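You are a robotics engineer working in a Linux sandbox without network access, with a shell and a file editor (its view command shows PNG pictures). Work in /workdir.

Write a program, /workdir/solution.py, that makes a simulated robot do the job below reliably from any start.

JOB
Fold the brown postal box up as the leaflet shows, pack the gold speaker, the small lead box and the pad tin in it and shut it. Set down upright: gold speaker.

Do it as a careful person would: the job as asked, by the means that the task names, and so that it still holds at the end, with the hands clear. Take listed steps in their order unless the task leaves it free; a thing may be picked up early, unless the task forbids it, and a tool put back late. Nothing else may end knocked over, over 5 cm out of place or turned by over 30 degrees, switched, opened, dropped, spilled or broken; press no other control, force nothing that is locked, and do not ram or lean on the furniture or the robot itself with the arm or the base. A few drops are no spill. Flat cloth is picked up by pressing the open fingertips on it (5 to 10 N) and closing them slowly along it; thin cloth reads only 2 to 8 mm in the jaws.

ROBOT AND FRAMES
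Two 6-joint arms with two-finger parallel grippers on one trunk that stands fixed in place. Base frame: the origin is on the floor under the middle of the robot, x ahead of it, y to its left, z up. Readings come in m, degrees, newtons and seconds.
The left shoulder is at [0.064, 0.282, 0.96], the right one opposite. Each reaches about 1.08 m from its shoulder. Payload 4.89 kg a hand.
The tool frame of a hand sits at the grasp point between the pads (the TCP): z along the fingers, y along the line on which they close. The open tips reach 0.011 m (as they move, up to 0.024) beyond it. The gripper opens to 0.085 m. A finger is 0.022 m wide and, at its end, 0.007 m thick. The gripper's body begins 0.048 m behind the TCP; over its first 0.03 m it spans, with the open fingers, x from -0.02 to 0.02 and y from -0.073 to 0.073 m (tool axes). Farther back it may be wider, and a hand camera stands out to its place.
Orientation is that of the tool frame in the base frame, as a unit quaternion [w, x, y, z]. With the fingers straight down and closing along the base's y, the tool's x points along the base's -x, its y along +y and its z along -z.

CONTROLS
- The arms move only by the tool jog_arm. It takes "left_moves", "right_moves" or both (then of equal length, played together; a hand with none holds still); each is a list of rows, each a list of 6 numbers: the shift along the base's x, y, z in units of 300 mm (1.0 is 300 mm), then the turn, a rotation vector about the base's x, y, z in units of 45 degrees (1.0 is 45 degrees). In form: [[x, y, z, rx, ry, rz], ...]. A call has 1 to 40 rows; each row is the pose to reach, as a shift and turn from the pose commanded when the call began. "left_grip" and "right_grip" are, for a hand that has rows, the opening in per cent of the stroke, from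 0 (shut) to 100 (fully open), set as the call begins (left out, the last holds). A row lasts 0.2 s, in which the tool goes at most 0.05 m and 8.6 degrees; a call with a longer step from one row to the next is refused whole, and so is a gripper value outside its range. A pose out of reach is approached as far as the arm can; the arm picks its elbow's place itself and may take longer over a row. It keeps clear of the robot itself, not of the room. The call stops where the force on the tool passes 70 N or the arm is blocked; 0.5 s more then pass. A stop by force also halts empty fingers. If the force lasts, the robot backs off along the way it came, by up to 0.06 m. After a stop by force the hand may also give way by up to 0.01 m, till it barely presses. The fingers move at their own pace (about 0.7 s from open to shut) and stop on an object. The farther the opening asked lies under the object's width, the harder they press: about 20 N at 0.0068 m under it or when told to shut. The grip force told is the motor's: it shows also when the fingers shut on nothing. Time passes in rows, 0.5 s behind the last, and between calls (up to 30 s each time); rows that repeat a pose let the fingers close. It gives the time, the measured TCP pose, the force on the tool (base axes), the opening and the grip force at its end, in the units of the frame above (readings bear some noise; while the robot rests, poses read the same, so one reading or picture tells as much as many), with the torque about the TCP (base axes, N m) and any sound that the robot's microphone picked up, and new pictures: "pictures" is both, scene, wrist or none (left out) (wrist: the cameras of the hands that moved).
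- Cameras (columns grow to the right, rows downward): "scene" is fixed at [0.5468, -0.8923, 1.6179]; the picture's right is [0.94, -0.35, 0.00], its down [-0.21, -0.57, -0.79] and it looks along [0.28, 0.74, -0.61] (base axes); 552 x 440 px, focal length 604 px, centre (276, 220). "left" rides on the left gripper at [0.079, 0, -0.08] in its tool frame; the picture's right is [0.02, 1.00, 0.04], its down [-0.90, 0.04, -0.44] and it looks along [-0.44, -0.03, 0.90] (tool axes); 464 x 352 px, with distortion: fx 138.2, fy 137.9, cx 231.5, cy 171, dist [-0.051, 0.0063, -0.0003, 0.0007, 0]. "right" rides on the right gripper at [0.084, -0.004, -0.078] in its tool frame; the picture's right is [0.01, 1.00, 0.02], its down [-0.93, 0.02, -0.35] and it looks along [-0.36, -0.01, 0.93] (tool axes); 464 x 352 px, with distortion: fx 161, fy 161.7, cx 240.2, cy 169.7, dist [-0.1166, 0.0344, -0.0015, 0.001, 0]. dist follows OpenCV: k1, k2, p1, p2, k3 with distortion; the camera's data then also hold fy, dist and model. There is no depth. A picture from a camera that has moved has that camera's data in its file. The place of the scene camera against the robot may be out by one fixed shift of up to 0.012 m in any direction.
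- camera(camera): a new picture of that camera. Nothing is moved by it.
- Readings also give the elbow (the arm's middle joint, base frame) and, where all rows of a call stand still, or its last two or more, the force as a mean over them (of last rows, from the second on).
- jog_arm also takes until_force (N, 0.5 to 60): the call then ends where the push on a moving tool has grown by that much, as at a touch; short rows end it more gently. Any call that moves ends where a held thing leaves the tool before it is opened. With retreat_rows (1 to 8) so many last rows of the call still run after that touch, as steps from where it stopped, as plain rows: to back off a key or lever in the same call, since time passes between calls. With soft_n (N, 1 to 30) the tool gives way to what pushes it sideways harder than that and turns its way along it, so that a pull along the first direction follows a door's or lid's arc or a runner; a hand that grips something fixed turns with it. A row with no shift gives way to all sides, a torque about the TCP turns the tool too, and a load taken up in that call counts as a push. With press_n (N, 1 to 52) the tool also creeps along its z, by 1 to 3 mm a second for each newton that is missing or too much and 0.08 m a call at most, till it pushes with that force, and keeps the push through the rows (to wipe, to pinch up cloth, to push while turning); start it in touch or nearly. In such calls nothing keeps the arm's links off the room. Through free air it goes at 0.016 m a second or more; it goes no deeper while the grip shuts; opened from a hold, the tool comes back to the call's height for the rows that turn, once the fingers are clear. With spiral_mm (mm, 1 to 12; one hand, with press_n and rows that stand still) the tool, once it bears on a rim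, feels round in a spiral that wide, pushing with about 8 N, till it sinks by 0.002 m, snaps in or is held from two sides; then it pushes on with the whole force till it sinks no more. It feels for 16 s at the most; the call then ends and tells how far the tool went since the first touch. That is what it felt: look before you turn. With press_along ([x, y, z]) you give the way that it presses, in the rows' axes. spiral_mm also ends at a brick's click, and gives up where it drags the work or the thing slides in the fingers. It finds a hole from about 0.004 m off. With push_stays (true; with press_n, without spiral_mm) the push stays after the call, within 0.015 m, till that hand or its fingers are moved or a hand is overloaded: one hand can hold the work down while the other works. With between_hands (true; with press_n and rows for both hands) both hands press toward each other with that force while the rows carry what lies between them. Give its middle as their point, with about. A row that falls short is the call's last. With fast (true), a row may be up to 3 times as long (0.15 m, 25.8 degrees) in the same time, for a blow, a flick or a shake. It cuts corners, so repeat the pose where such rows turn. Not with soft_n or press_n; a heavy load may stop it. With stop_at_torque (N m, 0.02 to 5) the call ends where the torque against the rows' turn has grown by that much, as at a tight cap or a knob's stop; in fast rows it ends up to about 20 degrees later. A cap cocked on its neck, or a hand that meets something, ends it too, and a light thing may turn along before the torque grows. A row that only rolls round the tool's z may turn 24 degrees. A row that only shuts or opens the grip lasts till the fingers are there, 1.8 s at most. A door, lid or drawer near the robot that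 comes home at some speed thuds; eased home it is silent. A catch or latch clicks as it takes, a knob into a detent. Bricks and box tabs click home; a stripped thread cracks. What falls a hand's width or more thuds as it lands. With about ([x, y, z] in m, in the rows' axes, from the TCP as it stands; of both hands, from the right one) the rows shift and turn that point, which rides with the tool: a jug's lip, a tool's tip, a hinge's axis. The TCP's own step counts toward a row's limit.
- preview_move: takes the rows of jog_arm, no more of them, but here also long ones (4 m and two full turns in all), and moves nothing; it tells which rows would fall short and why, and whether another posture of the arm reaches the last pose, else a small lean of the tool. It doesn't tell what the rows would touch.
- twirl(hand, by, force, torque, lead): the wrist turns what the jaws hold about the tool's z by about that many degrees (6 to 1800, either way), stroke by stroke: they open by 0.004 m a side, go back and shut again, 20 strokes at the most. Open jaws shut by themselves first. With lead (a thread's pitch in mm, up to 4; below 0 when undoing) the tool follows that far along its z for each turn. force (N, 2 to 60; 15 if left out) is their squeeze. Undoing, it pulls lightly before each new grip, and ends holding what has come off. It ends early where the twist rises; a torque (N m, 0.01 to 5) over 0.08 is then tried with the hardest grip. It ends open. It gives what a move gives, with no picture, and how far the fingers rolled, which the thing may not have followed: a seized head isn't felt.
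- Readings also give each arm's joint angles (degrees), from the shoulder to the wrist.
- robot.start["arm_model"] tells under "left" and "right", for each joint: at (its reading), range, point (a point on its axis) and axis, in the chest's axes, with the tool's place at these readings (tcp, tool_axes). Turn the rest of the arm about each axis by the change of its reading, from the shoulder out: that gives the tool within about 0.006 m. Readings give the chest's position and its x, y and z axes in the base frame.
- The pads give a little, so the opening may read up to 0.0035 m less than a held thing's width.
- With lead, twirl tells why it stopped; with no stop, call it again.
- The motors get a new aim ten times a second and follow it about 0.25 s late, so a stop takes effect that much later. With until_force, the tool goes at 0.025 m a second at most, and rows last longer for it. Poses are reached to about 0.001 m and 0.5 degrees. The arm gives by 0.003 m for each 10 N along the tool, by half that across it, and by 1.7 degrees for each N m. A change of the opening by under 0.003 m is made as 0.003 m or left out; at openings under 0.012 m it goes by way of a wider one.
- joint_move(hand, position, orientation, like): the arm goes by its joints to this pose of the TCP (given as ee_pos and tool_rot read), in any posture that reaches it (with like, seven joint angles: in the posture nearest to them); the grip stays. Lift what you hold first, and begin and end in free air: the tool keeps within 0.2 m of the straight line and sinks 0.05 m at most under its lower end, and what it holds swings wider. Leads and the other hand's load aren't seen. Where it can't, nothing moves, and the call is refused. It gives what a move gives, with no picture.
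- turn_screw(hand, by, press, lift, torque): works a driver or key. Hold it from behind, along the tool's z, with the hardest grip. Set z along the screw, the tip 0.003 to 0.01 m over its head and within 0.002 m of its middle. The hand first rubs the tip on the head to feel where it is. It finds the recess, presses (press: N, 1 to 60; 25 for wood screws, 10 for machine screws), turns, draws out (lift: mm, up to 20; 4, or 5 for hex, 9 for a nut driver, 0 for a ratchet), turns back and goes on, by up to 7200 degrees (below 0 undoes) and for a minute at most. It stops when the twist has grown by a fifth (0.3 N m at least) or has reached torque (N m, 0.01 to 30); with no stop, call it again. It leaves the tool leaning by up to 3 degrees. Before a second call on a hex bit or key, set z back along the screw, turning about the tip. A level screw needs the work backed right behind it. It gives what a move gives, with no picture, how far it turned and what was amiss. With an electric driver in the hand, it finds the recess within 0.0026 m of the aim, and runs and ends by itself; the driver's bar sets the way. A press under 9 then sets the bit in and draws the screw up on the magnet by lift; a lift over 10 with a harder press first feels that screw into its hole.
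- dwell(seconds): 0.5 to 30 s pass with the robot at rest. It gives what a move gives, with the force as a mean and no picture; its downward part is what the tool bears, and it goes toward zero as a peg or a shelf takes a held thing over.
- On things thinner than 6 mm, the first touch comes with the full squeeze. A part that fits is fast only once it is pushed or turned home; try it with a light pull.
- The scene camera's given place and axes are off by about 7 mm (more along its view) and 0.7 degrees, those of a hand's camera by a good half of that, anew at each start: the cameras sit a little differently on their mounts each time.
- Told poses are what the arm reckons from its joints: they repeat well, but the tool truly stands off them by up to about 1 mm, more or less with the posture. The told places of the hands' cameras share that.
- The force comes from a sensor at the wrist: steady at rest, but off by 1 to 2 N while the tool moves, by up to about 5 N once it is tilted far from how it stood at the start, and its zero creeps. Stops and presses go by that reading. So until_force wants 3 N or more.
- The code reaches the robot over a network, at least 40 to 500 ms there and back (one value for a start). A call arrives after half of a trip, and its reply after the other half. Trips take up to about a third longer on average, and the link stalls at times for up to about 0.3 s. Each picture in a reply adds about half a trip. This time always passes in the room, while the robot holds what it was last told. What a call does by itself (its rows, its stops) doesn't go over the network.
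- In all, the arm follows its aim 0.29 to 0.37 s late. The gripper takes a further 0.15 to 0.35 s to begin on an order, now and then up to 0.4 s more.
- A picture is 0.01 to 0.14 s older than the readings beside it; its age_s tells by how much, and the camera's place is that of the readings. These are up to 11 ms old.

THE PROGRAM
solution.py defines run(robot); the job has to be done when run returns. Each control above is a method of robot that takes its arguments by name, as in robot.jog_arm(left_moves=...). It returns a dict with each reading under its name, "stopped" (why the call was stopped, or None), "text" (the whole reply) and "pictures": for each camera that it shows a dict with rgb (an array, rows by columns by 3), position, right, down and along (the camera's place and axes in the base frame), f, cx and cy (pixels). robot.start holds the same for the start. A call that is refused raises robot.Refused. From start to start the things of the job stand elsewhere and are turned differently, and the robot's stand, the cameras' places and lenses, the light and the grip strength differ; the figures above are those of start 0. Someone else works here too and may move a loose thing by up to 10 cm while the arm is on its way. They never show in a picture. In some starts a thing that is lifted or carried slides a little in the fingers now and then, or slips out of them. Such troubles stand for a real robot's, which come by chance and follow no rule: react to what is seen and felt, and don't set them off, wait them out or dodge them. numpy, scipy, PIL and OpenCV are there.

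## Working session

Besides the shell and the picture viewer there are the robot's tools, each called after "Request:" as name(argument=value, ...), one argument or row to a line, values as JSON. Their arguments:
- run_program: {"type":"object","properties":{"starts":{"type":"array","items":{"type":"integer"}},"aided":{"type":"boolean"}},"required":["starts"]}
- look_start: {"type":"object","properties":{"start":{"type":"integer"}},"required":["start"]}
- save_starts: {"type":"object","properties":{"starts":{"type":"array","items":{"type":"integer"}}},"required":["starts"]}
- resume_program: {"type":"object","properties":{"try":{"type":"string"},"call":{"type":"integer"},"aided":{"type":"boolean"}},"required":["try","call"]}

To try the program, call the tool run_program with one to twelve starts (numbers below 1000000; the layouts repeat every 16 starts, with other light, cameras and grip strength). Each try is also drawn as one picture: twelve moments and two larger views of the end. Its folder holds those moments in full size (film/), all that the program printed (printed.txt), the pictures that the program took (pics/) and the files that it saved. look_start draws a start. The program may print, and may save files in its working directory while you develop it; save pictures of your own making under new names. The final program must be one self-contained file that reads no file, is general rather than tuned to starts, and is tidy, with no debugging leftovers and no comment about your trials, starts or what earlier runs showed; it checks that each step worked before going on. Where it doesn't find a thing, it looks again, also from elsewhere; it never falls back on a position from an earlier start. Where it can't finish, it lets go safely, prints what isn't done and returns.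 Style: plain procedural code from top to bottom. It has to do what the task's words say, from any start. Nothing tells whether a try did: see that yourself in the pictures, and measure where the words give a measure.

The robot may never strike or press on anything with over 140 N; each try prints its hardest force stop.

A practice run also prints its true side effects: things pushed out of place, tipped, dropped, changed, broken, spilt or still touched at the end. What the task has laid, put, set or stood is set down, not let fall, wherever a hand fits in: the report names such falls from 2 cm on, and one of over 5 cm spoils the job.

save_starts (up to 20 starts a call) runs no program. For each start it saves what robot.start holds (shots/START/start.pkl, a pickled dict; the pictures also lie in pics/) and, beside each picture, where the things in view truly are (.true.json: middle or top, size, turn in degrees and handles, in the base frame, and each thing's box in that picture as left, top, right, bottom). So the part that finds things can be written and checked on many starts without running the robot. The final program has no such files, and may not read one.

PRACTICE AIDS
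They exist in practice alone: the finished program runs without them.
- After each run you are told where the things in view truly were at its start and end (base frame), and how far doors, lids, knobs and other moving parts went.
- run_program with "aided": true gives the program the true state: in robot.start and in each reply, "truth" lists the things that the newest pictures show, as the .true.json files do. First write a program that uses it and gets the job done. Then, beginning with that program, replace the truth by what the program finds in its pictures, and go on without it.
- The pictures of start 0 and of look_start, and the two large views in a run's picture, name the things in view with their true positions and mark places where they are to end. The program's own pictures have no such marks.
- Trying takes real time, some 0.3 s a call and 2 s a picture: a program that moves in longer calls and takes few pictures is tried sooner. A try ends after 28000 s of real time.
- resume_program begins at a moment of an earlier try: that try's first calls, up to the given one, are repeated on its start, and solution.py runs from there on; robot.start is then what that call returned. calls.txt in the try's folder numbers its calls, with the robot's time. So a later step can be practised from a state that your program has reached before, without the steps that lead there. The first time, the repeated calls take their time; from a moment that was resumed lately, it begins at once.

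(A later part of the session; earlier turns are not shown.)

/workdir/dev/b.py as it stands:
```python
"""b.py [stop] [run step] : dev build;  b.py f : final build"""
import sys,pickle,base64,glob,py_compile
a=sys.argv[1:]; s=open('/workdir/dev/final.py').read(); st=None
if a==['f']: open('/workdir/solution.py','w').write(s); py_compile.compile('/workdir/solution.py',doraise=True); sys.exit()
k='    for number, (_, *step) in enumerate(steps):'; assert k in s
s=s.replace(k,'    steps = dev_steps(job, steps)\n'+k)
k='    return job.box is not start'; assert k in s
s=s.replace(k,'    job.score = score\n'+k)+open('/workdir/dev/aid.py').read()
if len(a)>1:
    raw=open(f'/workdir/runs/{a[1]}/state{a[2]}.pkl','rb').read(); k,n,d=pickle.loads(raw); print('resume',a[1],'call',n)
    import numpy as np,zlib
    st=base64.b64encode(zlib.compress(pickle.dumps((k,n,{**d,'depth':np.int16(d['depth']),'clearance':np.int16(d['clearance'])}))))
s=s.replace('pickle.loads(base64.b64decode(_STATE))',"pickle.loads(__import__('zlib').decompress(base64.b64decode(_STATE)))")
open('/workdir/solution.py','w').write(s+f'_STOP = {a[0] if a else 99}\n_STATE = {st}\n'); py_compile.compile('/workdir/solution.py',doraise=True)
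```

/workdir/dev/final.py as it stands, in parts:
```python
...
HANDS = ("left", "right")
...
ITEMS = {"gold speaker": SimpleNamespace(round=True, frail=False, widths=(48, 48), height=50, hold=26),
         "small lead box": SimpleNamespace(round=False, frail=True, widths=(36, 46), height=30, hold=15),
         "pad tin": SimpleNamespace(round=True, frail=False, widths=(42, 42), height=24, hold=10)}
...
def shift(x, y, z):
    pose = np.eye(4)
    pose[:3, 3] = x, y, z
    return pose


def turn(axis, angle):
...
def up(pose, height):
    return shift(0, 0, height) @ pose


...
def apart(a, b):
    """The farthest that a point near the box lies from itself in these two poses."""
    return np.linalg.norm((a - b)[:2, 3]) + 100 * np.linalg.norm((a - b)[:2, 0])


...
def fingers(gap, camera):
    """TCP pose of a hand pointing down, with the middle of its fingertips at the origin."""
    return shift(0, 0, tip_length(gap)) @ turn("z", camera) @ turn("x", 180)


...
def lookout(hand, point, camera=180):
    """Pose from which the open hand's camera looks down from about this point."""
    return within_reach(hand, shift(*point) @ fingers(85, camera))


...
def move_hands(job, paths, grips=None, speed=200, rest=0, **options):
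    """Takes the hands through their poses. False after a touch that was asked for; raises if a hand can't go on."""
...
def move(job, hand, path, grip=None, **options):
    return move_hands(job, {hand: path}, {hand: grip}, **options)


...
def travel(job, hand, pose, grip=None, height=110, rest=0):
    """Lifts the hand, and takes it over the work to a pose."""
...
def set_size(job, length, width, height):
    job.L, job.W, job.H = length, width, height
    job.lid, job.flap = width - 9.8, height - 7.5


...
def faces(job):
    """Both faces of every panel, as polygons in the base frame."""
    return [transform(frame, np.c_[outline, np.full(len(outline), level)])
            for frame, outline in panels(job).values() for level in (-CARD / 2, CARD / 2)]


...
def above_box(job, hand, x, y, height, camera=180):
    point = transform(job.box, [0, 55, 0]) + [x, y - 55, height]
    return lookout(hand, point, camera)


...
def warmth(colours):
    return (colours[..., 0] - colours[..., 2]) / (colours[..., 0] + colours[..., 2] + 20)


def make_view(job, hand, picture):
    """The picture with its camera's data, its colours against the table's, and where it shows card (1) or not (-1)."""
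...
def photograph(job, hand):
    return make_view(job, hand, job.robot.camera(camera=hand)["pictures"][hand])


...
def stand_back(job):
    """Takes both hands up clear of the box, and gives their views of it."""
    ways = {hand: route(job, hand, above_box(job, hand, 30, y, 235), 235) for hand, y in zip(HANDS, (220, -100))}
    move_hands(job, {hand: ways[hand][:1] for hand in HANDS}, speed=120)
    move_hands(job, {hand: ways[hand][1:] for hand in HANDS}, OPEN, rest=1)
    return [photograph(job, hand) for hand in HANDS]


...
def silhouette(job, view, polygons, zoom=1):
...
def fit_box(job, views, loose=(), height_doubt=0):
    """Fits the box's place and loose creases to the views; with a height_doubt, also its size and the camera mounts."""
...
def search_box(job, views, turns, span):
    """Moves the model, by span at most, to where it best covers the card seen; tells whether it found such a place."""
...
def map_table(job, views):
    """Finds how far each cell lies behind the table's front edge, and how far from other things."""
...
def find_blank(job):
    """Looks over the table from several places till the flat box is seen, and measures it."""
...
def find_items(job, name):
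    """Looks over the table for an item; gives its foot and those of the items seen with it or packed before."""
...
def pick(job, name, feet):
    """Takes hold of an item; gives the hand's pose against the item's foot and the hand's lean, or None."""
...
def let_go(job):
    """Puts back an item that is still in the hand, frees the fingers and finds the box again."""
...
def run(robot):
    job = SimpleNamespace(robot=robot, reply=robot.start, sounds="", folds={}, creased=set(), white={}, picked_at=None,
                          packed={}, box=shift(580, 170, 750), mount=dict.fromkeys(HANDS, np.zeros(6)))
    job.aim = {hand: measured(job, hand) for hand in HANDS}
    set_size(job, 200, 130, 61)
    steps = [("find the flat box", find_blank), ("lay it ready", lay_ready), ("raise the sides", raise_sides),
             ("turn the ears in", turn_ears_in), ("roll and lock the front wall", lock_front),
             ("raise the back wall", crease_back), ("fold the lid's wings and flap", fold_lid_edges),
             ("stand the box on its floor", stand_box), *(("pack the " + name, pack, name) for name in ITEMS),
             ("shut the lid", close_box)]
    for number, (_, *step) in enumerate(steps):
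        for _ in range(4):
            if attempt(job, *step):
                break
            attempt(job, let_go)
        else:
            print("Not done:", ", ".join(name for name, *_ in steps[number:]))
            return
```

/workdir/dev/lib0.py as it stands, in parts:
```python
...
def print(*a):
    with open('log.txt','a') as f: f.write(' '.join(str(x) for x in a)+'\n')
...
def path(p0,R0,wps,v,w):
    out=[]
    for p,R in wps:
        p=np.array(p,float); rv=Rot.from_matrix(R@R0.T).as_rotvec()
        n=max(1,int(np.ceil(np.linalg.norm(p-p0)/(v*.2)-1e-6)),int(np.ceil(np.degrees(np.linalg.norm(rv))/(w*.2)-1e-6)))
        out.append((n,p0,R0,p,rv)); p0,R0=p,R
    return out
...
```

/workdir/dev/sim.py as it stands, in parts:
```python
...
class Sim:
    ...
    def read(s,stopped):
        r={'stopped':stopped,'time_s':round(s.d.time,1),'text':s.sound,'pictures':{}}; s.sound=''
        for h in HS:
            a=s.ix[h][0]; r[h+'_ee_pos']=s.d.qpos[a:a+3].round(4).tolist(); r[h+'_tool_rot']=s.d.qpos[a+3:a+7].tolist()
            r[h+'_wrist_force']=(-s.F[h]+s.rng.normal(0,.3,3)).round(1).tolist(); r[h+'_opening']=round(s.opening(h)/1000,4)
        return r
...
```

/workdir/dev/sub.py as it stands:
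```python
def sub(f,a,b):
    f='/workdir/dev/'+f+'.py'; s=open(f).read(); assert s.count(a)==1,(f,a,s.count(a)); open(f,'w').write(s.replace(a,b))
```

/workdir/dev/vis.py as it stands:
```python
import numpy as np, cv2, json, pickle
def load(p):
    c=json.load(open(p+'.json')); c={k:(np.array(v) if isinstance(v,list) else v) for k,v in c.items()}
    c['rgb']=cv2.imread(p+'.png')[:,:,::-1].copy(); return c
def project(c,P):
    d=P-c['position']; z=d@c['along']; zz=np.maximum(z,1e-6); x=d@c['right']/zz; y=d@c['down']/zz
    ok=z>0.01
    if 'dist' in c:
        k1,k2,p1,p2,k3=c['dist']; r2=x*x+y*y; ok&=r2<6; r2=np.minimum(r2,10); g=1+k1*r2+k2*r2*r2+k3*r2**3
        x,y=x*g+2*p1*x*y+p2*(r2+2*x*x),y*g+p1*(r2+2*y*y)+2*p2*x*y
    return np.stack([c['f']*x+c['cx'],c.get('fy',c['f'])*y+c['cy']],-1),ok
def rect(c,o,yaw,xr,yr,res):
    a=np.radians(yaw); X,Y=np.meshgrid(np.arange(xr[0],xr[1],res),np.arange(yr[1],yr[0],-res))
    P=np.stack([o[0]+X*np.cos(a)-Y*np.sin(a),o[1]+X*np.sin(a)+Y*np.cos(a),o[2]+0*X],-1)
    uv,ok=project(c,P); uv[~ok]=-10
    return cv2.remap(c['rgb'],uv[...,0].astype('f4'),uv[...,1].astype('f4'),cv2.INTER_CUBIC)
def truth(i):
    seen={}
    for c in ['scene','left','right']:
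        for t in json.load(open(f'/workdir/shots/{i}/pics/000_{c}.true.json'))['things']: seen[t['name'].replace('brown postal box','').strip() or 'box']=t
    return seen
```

```bash
cd /workdir && cat > tmp/w3.py <<'E'
exec(open('/workdir/dev/v.py').read())
from multiprocessing import Pool
def one(d):
    cv2.setNumThreads(1)
    P=[p for p in sorted(glob.glob(f'runs/{d}/pics/*.png')) if '/000_' not in p][:10]
    pics=[(p[:-4].split('_')[-1],vis.load(p[:-4])) for p in P]
    out=[d,'%2d'%(int(d.split('start')[1])%16)]; ref=None
    for th in .12,.07:
        job=SimpleNamespace(white={},folds={},mount=dict.fromkeys(HANDS,np.zeros(6)),box=shift(580,170,750)); set_size(job,200,130,61)
        views=[make_view(job,h,p) for h,p in pics[:3]]
        for v in views: v.card=np.float32(np.where((warmth(150 * v.colours) > th) & (v.colours[..., 0] > 0.2), 1, -1 * (v.colours.max(-1) > 0.4)))
        ok=search_box(job,views,range(0,360,5),700); n=fit_box(job,views,height_doubt=20) if ok else 0
        ref=job.box if ref is None else ref
        out+=['|',n,'%.0f'%apart(ref,job.box)]
    for v in views:
        m=silhouette(job,v,faces(job))*v.card>0
        out.append('%.2f (%d)'%(np.median(warmth(150*v.colours)[m]) if m.any() else 0,m.sum()))
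    return out
runs=sorted(d for d in os.listdir('runs') if int(d[:3]) in (51,54,60,63,66))
with Pool(2) as p:
    for o in p.map(one,runs): print(*o)
E
time python3 tmp/w3.py
```

```text
051_start81  1 | 848 0 | 842 0 0.20 (7975) 0.20 (8888) 0.20 (19075)
051_start82  2 | 825 0 | 823 0 0.21 (6364) 0.22 (8659) 0.21 (20677)
051_start84  4 | 852 0 | 852 0 0.15 (9167) 0.19 (8733) 0.15 (17131)
051_start86  6 | 925 0 | 925 0 0.19 (19076) 0.21 (6633) 0.19 (13261)
051_start87  7 | 992 0 | 992 0 0.16 (12717) 0.18 (6820) 0.17 (12267)
051_start88  8 | 776 0 | 776 0 0.22 (7928) 0.23 (7626) 0.22 (24977)
051_start90 10 | 767 0 | 768 0 0.18 (8899) 0.18 (8780) 0.18 (20901)
051_start91 11 | 780 0 | 780 0 0.20 (8235) 0.19 (8457) 0.20 (19300)
051_start93 13 | 938 0 | 938 0 0.20 (12738) 0.16 (8148) 0.20 (14968)
051_start94 14 | 949 0 | 949 0 0.18 (15554) 0.16 (4547) 0.18 (16503)
051_start95 15 | 872 0 | 872 0 0.18 (20986) 0.20 (5550) 0.18 (19568)
054_start101  5 | 1024 0 | 1024 0 0.21 (20218) 0.22 (4240) 0.21 (11468)
054_start103  7 | 936 0 | 934 0 0.23 (12244) 0.20 (7752) 0.23 (16820)
054_start104  8 | 751 0 | 748 0 0.16 (4937) 0.19 (8900) 0.17 (18001)
054_start105  9 | 835 0 | 843 0 0.20 (12407) 0.19 (5690) 0.20 (12070)
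054_start107 11 | 758 0 | 758 0 0.16 (8509) 0.19 (8801) 0.16 (21972)
054_start108 12 | 945 0 | 938 0 0.20 (21123) 0.20 (4882) 0.20 (13626)
054_start109 13 | 949 0 | 949 0 0.19 (13494) 0.22 (8002) 0.20 (15178)
054_start111 15 | 994 0 | 994 0 0.16 (19332) 0.19 (6124) 0.17 (8932)
054_start96  0 | 713 0 | 720 0 0.15 (13008) 0.17 (3183) 0.15 (8426)
054_start99  3 | 884 0 | 881 0 0.17 (12960) 0.17 (6532) 0.16 (12605)
060_start112  0 | 706 0 | 706 0 0.20 (17100) 0.20 (3864) 0.20 (10091)
060_start113  1 | 870 0 | 870 0 0.20 (8178) 0.18 (11465) 0.20 (16779)
060_start114  2 | 882 0 | 882 0 0.18 (15219) 0.17 (7401) 0.18 (14066)
060_start115  3 | 891 0 | 891 0 0.20 (11942) 0.18 (6781) 0.20 (14552)
060_start116  4 | 823 0 | 822 0 0.18 (7622) 0.21 (11783) 0.19 (18230)
060_start117  5 | 1018 0 | 1018 0 0.17 (18619) 0.19 (5378) 0.17 (10418)
060_start118  6 | 913 0 | 913 0 0.18 (13192) 0.20 (5475) 0.18 (16864)
060_start119  7 | 923 0 | 924 0 0.18 (11343) 0.20 (8091) 0.19 (16483)
060_start120  8 | 711 0 | 711 0 0.19 (7282) 0.21 (6325) 0.20 (16762)
060_start121  9 | 863 0 | 864 0 0.19 (14658) 0.21 (4744) 0.20 (13359)
060_start122 10 | 878 0 | 878 0 0.23 (11717) 0.24 (9064) 0.23 (15429)
060_start123 11 | 780 0 | 780 0 0.18 (7868) 0.20 (6225) 0.18 (21514)
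063_start124 12 | 932 0 | 920 0 0.18 (17356) 0.19 (3468) 0.18 (12145)
063_start125 13 | 1008 0 | 1008 0 0.16 (11259) 0.19 (7446) 0.16 (15519)
063_start126 14 | 980 0 | 980 0 0.17 (19502) 0.17 (5737) 0.17 (14648)
063_start127 15 | 970 0 | 963 0 0.17 (19925) 0.20 (5056) 0.17 (10531)
063_start128  0 | 687 0 | 687 0 0.15 (15440) 0.16 (3426) 0.15 (10800)
063_start129  1 | 766 0 | 766 0 0.16 (4446) 0.18 (7163) 0.16 (21184)
063_start130  2 | 832 0 | 831 0 0.19 (11353) 0.21 (6943) 0.20 (16785)
063_start132  4 | 851 0 | 851 0 0.16 (14081) 0.21 (9649) 0.17 (15947)
063_start136  8 | 778 0 | 778 0 0.19 (11668) 0.19 (5493) 0.19 (15067)
063_start137  9 | 819 0 | 819 0 0.19 (14040) 0.20 (5172) 0.18 (14054)
063_start140 12 | 935 0 | 938 0 0.17 (18852) 0.21 (4112) 0.17 (13281)
063_start142 14 | 965 0 | 965 0 0.21 (15551) 0.19 (3787) 0.21 (12450)
066_start143 15 | 986 0 | 986 0 0.18 (20571) 0.17 (5745) 0.18 (11513)
066_start144  0 | 688 0 | 688 0 0.15 (17457) 0.17 (3818) 0.15 (10592)
066_start145  1 | 844 0 | 844 0 0.20 (6745) 0.20 (10853) 0.20 (18823)
066_start147  3 | 975 0 | 975 0 0.18 (15048) 0.20 (6766) 0.18 (14005)
066_start148  4 | 876 0 | 876 0 0.16 (14354) 0.18 (8131) 0.16 (14844)
066_start149  5 | 966 0 | 966 0 0.16 (20805) 0.20 (6092) 0.16 (12829)
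066_start150  6 | 925 0 | 925 0 0.20 (19137) 0.19 (5833) 0.20 (13974)
066_start151  7 | 931 0 | 931 0 0.21 (11931) 0.19 (6399) 0.22 (15702)
066_start152  8 | 746 0 | 746 0 0.21 (13852) 0.18 (8618) 0.21 (16786)
066_start153  9 | 0 0 | 813 222 0.10 (11201) 0.15 (5630) 0.10 (12945)
066_start155 11 | 812 0 | 812 0 0.20 (11376) 0.19 (7329) 0.20 (18259)
066_start157 13 | 741 0 | 741 0 0.18 (12877) 0.18 (8548) 0.18 (30956)
real	1m58.246s
user	3m29.256s
sys	0m2.443s
```

```bash
cd /workdir && sed -n '225,290p' runs/066_start152/calls.txt | tr '\n' ';'
```

```text
225 548.3 s jog_arm;226 550.4 s jog_arm;227 552.1 s jog_arm;228 555.9 s jog_arm;229 556.2 s camera;230 560.0 s jog_arm;231 562.1 s jog_arm;232 564.7 s jog_arm;233 565.2 s camera;234 565.7 s camera;235 569.4 s jog_arm;236 572.3 s jog_arm;237 572.7 s camera;238 575.5 s jog_arm;239 575.9 s camera;240 577.8 s jog_arm;241 580.2 s jog_arm;242 582.9 s jog_arm;243 584.7 s jog_arm;244 588.0 s jog_arm;245 588.3 s camera;246 588.8 s camera;247 593.5 s jog_arm;248 595.0 s jog_arm;249 596.7 s jog_arm;250 598.2 s jog_arm;251 600.2 s jog_arm;252 601.9 s jog_arm;253 603.4 s jog_arm;254 603.7 s camera;255 605.5 s jog_arm;256 608.3 s jog_arm;257 608.6 s camera;258 615.0 s jog_arm;259 615.3 s camera;260 624.9 s jog_arm;261 626.6 s jog_arm;262 629.5 s jog_arm;263 632.0 s jog_arm;264 633.6 s jog_arm;265 638.9 s jog_arm;266 639.2 s camera;267 639.7 s camera;268 644.4 s jog_arm;269 645.9 s jog_arm;270 647.8 s jog_arm;271 649.6 s jog_arm;272 651.2 s jog_arm;273 651.6 s camera;274 653.8 s jog_arm;275 654.1 s camera;276 656.4 s jog_arm;277 659.7 s jog_arm;278 660.2 s camera;279 662.5 s jog_arm;280 662.8 s camera;281 664.7 s jog_arm;282 667.8 s jog_arm;283 670.5 s jog_arm;284 672.3 s jog_arm;285 674.6 s jog_arm;286 677.0 s jog_arm;287 679.0 s jog_arm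;288 680.5 s jog_arm;289 683.2 s jog_arm;290 683.5 s camera;
```

```bash
cd /workdir && cat dev/sub.py && python3 - <<'E'
import sys; sys.path.insert(0,'dev')
from sub import sub
sub('final','''    card = np.where((warmth(150 * colours) > 0.12) & (colours[..., 0] > 0.2), 1, -1 * (colours.max(-1) > 0.4))''',
'''    card = np.where((warmth(150 * colours) > job.brown[hand]) & (colours[..., 0] > 0.2), 1, -1 * (colours.max(-1) > 0.4))''')
sub('final','''    for x in 580, 700, 460:
        move_hands(''','''    for x in 580, 700, 460:
        job.white, job.brown = {}, dict.fromkeys(HANDS, 0.07)
        move_hands(''')
sub('final','''height_doubt=20) > 200:
            map_table(job, views)
''','''height_doubt=20) > 200:
            for view in views[1:]:
                tones = warmth(150 * view.colours)[silhouette(job, view, faces(job)) * view.card > 0]
                job.brown[view.hand] = min(0.12, 0.75 * np.median(tones)) if len(tones) > 500 else 0.12
            map_table(job, views)
''')
sub('final','''creased=set(), white={}, picked_at=None,''','''creased=set(), picked_at=None,''')
E
python3 dev/b.py f; python3 dev/lint.py; python3 dev/p.py 3 0.9 66_152:275 278 280 290 291 294 296 298 300; sed -n '290,310p' runs/066_start152/calls.txt | tr '\n' ';'
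```

```text
def sub(f,a,b):
    f='/workdir/dev/'+f+'.py'; s=open(f).read(); assert s.count(a)==1,(f,a,s.count(a)); open(f,'w').write(s.replace(a,b))
unused: ['run']
290 683.5 s camera;291 684.3 s camera;292 686.6 s jog_arm;293 689.2 s jog_arm;294 689.6 s camera;295 692.3 s jog_arm;296 692.7 s camera;297 696.4 s jog_arm;298 696.8 s camera;299 699.0 s jog_arm;300 699.4 s camera;301 702.5 s jog_arm;302 702.8 s camera;303 705.5 s jog_arm;304 705.8 s camera;305 709.1 s jog_arm;306 709.5 s camera;307 711.8 s jog_arm;308 712.1 s camera;309 714.8 s jog_arm;310 715.2 s camera;
```

View /workdir/tmp/a.png

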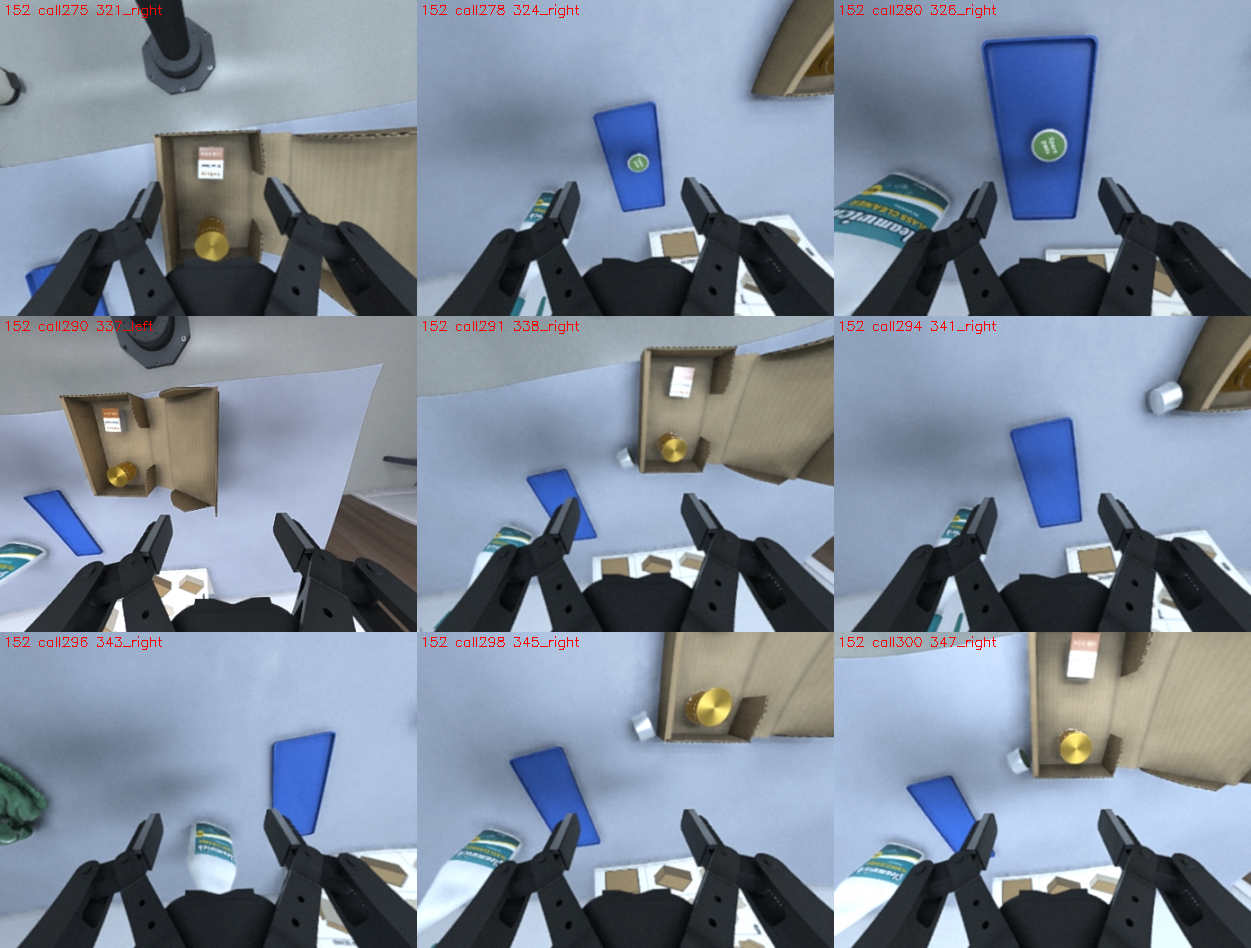

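```bash
cd /workdir && cat dev/aid.py; cat dev/l.py; ls runs/063_start130/ runs/060_start113; python3 - <<'E'
import json,glob
t=json.load(open(glob.glob('/workdir/shots/0/pics/*scene.true.json')[0]))
for x in (t if isinstance(t,list) else t.get('things',t)):
    if any(k in str(x)[:60] for k in ('speaker','tin','lead')): print(x)
E
cat dev/vis.py | head -40
```

```text
# ---- dev harness ----
import sys as _sys
_H = [61, 63, 59.5, 58.5, 64.5, 63.5, 59.5, 62.5, 60, 58.5, 59, 58, 59.5, 61, 59, 63.5]
_SHORT = {'front wall': 'f', 'wall top': 't', 'inner wall': 'i', 'back wall': 'b', 'lid': 'l', 'left side': 'ns', 'right side': 'rs', 'left front ear': 'nfe', 'left back ear': 'nbe',
          'right front ear': 'rfe', 'right back ear': 'rbe', 'left lid wing': 'nw', 'right lid wing': 'rw'}
def log(*a):
    with open('log.txt', 'a') as f: f.write(' '.join(str(x) for x in a) + '\n')
class Spy:
    def __init__(s, robot):
        s.r = robot; s.start = robot.start; s.Refused = robot.Refused; s.n = 0; s.T = {}; s.note(robot.start); s.job = None
    def note(s, r):
        t = r.get('truth') or []
        d = {x['name'].replace('brown postal box', '').strip() or 'box': x for x in t}
        s.T.update(d); return d
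    def __getattr__(s, name):
        def call(**k):
            f = _sys._getframe(1); names = []
            while f and f.f_code.co_name != 'run': names.append(f.f_code.co_name); f = f.f_back
            names = [n for n in names if n not in ('move', 'move_hands', 'jog')]
            try: r = getattr(s.r, name)(**k)
            except s.Refused as e:
                log('REFUSED', name, names[:2], e); raise
            s.n += 1; out = [s.n, (names or ['run'])[0], r.get('time_s')]
            if name != 'camera' and 'left_ee_pos' in r:
                for h in HANDS:
                    F = np.round(r[h + '_wrist_force']).astype(int).tolist()
                    if h + '_moves' in k or np.abs(F).max() > 2:
                        e = 1000 * np.array(r[h + '_ee_pos']) - s.job.aim[h][:3, 3] if s.job else np.zeros(3)
                        out += [h[0].upper() if h + '_moves' in k else h[0], str(F).replace(' ', '') if np.abs(F).max() > 1 else '', 'e' + str(np.round(e).astype(int).tolist()).replace(' ', '') if np.abs(e).max() > 1.5 and h + '_moves' in k else '', f"o{r[h + '_opening'] * 1000:.1f}" + (f"g{r[h + '_grip_force']:.0f}" if r[h + '_grip_force'] > 1 and r[h + '_opening'] > .001 else '') if h + '_grip' in k else '']
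                out += [l[:160] for l in r['text'].split('\n') if l.strip() and not l.startswith(('left_', 'right_', 'chest', 'time_s', 'left joints', 'right joints', 'stops so far'))]
            if r.get('pictures'):
                d = s.note(r); b = d.get('box')
                if b: out += ['box', _err(s.job), b['tilt']]
                out += [f"{_SHORT.get(n, n)}{v['now']:.0f}" for n, v in d.items() if abs(v.get('now', 0)) > 1.5]
            log(*[o for o in out if o != '']); return r
        return call
def peek(job, cam='left'):
    return job.robot.camera(camera=cam)
def _err(job):
    b = job.robot.T.get('box')
    if not b or not hasattr(job, 'box'): return '[]'
    return '[%.0f,%.0f,%.0f,%.1f]' % (*(job.box[:3, 3] + [0, 0, 1.5] - 1000 * np.array(b['centre'])), heading(job.box) - b['yaw'])
def _wrap(name, show):
    f = globals()[name]
    def g(job, *a, **k):
        r = f(job, *a, **k); log('#', name, show(job, r, *a)); return r
    globals()[name] = g
def _item(job, r, view, name, *a):
    t = job.robot.T.get(name)
    if r is None or t is None: return f'{name} {r if r is None else r[:3, 3].round()}'
    return f"{name} {(r[:2, 3] - 1000 * np.array(t['centre'][:2])).round()} {(heading(r) - t['yaw'] + 180) % 360 - 180:.0f}"
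_wrap('fit_box', lambda job, r, *a: f'{r} {_err(job)} ' + (f'{job.L:.1f} {job.W:.1f} {job.H:.1f}' if len(a[0]) > 3 else ','.join('%.0f' % job.folds[v] for v in (a[1] if len(a) > 1 else []))))
_wrap('search_box', lambda job, r, *a: f'{job.score:.2f}')
_wrap('locate', lambda job, r, *a: f'{r:.0f}')
_wrap('read_fold', lambda job, r, *a: f'{a[1]} {r}')
_wrap('spot_item', _item)
def dev_steps(job, steps):
    import pickle, base64
    job.robot = Spy(job.robot); job.robot.job = job; first = 0
    if _STATE:
        first, job.robot.n, state = pickle.loads(base64.b64decode(_STATE)); vars(job).update(state)
        if 'left_ee_pos' not in job.reply: job.reply = job.robot.dwell(seconds=.5)
    seen = set()
    def wrapped(k, name, f, *a):
        def g(job):
            log('==', k, name, 'call', job.robot.n, 'AGAIN' * (k in seen))
            if k not in seen: pickle.dump((k, job.robot.n, {a: b for a, b in vars(job).items() if a not in ('robot', 'reply')}), open(f'state{k}.pkl', 'wb'))
            seen.add(k)
            return k >= _STOP or f(job, *a)
        return name, g
    return [wrapped(k, *s) for k, s in enumerate(steps)][first:_STOP + 1]
"""l.py run[_startN] [from_step [to_step]] [s]: compact log; s = summary only"""
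import sys,re,glob
a=[x for x in sys.argv[2:] if x.isdigit()]; lo=int(a[0]) if a else 0; hi=int(a[1]) if len(a)>1 else 99; brief='s' in sys.argv
for d in sorted(glob.glob(f'/workdir/runs/{sys.argv[1]}'+('' if 'start' in sys.argv[1] else '_*'))):
    last={}; lb=None; out='\n##### '+d.split('/')[-1]; k=0; prev=''
    for l in open(d+'/log.txt'):
        l=l.rstrip(); add=''
        if l.startswith('=='): k=int(l.split()[1]); add='\n'+l; prev=''
        elif l.startswith('#'): add=' #'+l[2:].replace('search_box','S').replace('fit_box','F').replace('read_fold','R').replace('spot_item','I').replace('locate ','d').replace('gold speaker','G').replace('small lead box','B').replace('pad tin','T').replace("'",'')
        elif ' None ' in l or l.endswith('None'):
            m=re.search(r'box (\[.*?\] \S+)',l); s=''
            if m and m[1]!=lb: lb=m[1]; s+=' '+re.sub(' 0$','',lb)
            for n,v in re.findall(r' ([a-z]+)(-?\d+)(?= |$)',l):
                if abs(int(v)-last.get(n,0))>1: last[n]=int(v); s+=f' {n}{v}'
            add=' >'+s if s else ''
        else:
            w=l.split(); odd=re.search('stopped|short|heard|reach|REFUSED|left the',l); big=max([abs(int(v)) for f in re.findall(r'[LRlr] \[([-0-9,]*)\]',l) for v in f.split(',')]+[0])
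            if odd or big>42 or not brief and (w[1]!='travel' or re.search(r'[LR] \[[-0-9,]*([6-9]|\d\d)',l)):
                t=l if 'h' in sys.argv[2:] else re.sub(r' [lr] \[[-0-9,]*\]','',l); t=re.sub(r'stopped in row.*held thing left.*','LEFT',t).replace('the commanded pose is now the measured one','')
                add=('; '+' '.join(t.split()[3:]) if w[1]==prev and not odd else '\n'+t); prev=w[1]
        if lo<=k<=hi: out+=add
    print(out)
runs/060_start113:
calls.txt
film
film.png
log.txt
pics
printed.txt
solution.py
state0.pkl
state1.pkl
state10.pkl
state11.pkl
state2.pkl
state3.pkl
state4.pkl
state5.pkl
state6.pkl
state7.pkl
state8.pkl
state9.pkl

runs/063_start130/:
calls.txt
film
film.png
log.txt
pics
printed.txt
solution.py
state0.pkl
state1.pkl
state10.pkl
state11.pkl
state2.pkl
state3.pkl
state4.pkl
state5.pkl
state6.pkl
state7.pkl
state8.pkl
state9.pkl
{'name': 'gold speaker', 'centre': [0.851, -0.245, 0.768], 'size': [0.049, 0.049, 0.051], 'yaw': 43.0, 'tilt': 0, 'foot_top_z': [0.742, 0.793], 'box': [306, 329, 334, 366]}
{'name': 'small lead box', 'centre': [0.845, -0.144, 0.758], 'size': [0.036, 0.046, 0.03], 'yaw': -14.0, 'tilt': 0, 'foot_top_z': [0.743, 0.773], 'box': [285, 300, 306, 329]}
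{'name': 'pad tin', 'centre': [0.846, -0.035, 0.755], 'size': [0.039, 0.039, 0.025], 'yaw': 138.0, 'tilt': 0, 'foot_top_z': [0.743, 0.767], 'box': [267, 268, 286, 289]}
import numpy as np, cv2, json, pickle
def load(p):
    c=json.load(open(p+'.json')); c={k:(np.array(v) if isinstance(v,list) else v) for k,v in c.items()}
    c['rgb']=cv2.imread(p+'.png')[:,:,::-1].copy(); return c
def project(c,P):
    d=P-c['position']; z=d@c['along']; zz=np.maximum(z,1e-6); x=d@c['right']/zz; y=d@c['down']/zz
    ok=z>0.01
    if 'dist' in c:
        k1,k2,p1,p2,k3=c['dist']; r2=x*x+y*y; ok&=r2<6; r2=np.minimum(r2,10); g=1+k1*r2+k2*r2*r2+k3*r2**3
        x,y=x*g+2*p1*x*y+p2*(r2+2*x*x),y*g+p1*(r2+2*y*y)+2*p2*x*y
    return np.stack([c['f']*x+c['cx'],c.get('fy',c['f'])*y+c['cy']],-1),ok
def rect(c,o,yaw,xr,yr,res):
    a=np.radians(yaw); X,Y=np.meshgrid(np.arange(xr[0],xr[1],res),np.arange(yr[1],yr[0],-res))
    P=np.stack([o[0]+X*np.cos(a)-Y*np.sin(a),o[1]+X*np.sin(a)+Y*np.cos(a),o[2]+0*X],-1)
    uv,ok=project(c,P); uv[~ok]=-10
    return cv2.remap(c['rgb'],uv[...,0].astype('f4'),uv[...,1].astype('f4'),cv2.INTER_CUBIC)
def truth(i):
    seen={}
    for c in ['scene','left','right']:
        for t in json.load(open(f'/workdir/shots/{i}/pics/000_{c}.true.json'))['things']: seen[t['name'].replace('brown postal box','').strip() or 'box']=t
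    return seen
```

```bash
cd /workdir && cat > dev/x4.py <<'E'
s=open('/workdir/dev/final.py').read()
s=s[:s.index('    steps = [("find the flat box"')]+'''
    import pickle
    rng = np.random.default_rng(int(abs(robot.start["left_ee_pos"][0]) * 1e4 + robot.start["pictures"]["left"]["rgb"].sum()))
    T = {}; data = []; cam = robot.camera
    class R:
        Refused = robot.Refused; jog_arm = staticmethod(robot.jog_arm)
        def camera(s, **k):
            r = cam(**k); T.update({x["name"]: x for x in r["truth"]}); s.last = r["pictures"][k["camera"]]; s.all.append((k["camera"], s.last)); return r
    job.robot = R(); job.robot.all = []
    find_blank(job)
    stand_back(job); before = job.robot.all[-2:]
    for name in ITEMS:
        try:
            travel(job, "left", above_box(job, "left", 0, 290, 260))
            feet = find_items(job, name)
            if not (feet and pick(job, name, feet)): print("no pick", name); continue
            p = job.aim["right"][:3, 3]; q = p + (job.box[:3, 3] - p) * rng.uniform(0.15, 0.8); q[2] = job.box[2, 3] + rng.uniform(70, 100)
            pose = shift(*q) @ fingers(40, rng.uniform(140, 220))
            travel(job, "right", pose)
            move(job, "right", [pose @ turn("y", rng.uniform(40, 62))], rest=1)
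            job.picked_at = None
            move(job, "right", [job.aim["right"]], 85, rest=10)
            move(job, "right", [up(pose, 40)])
            stand_back(job); after = job.robot.all[-2:]
            c = 1000 * np.array(T[name]["centre"]); print(name, T[name])
            travel(job, "left", above_box(job, "left", 0, 290, 260))
            for x, y in (84, 0), (30, 0), (70, 70):
                travel(job, "right", lookout("right", [c[0] + x, c[1] + y, job.box[2, 3] + 95]), 85, rest=2); photograph(job, "right")
            data.append(dict(name=name, before=before, after=after, close=job.robot.all[-3:], truth=dict(T), q=q)); before = after
        except (RuntimeError, robot.Refused) as e:
            print(e); let_go(job); before = job.robot.all[-2:]
    pickle.dump((data, {a: b for a, b in vars(job).items() if a not in ("robot", "reply")}), open("data.pkl", "wb"))
'''
open('/workdir/solution.py','w').write(s)
E
python3 dev/x4.py; python3 -m py_compile solution.py
```

```text
(no output)
```

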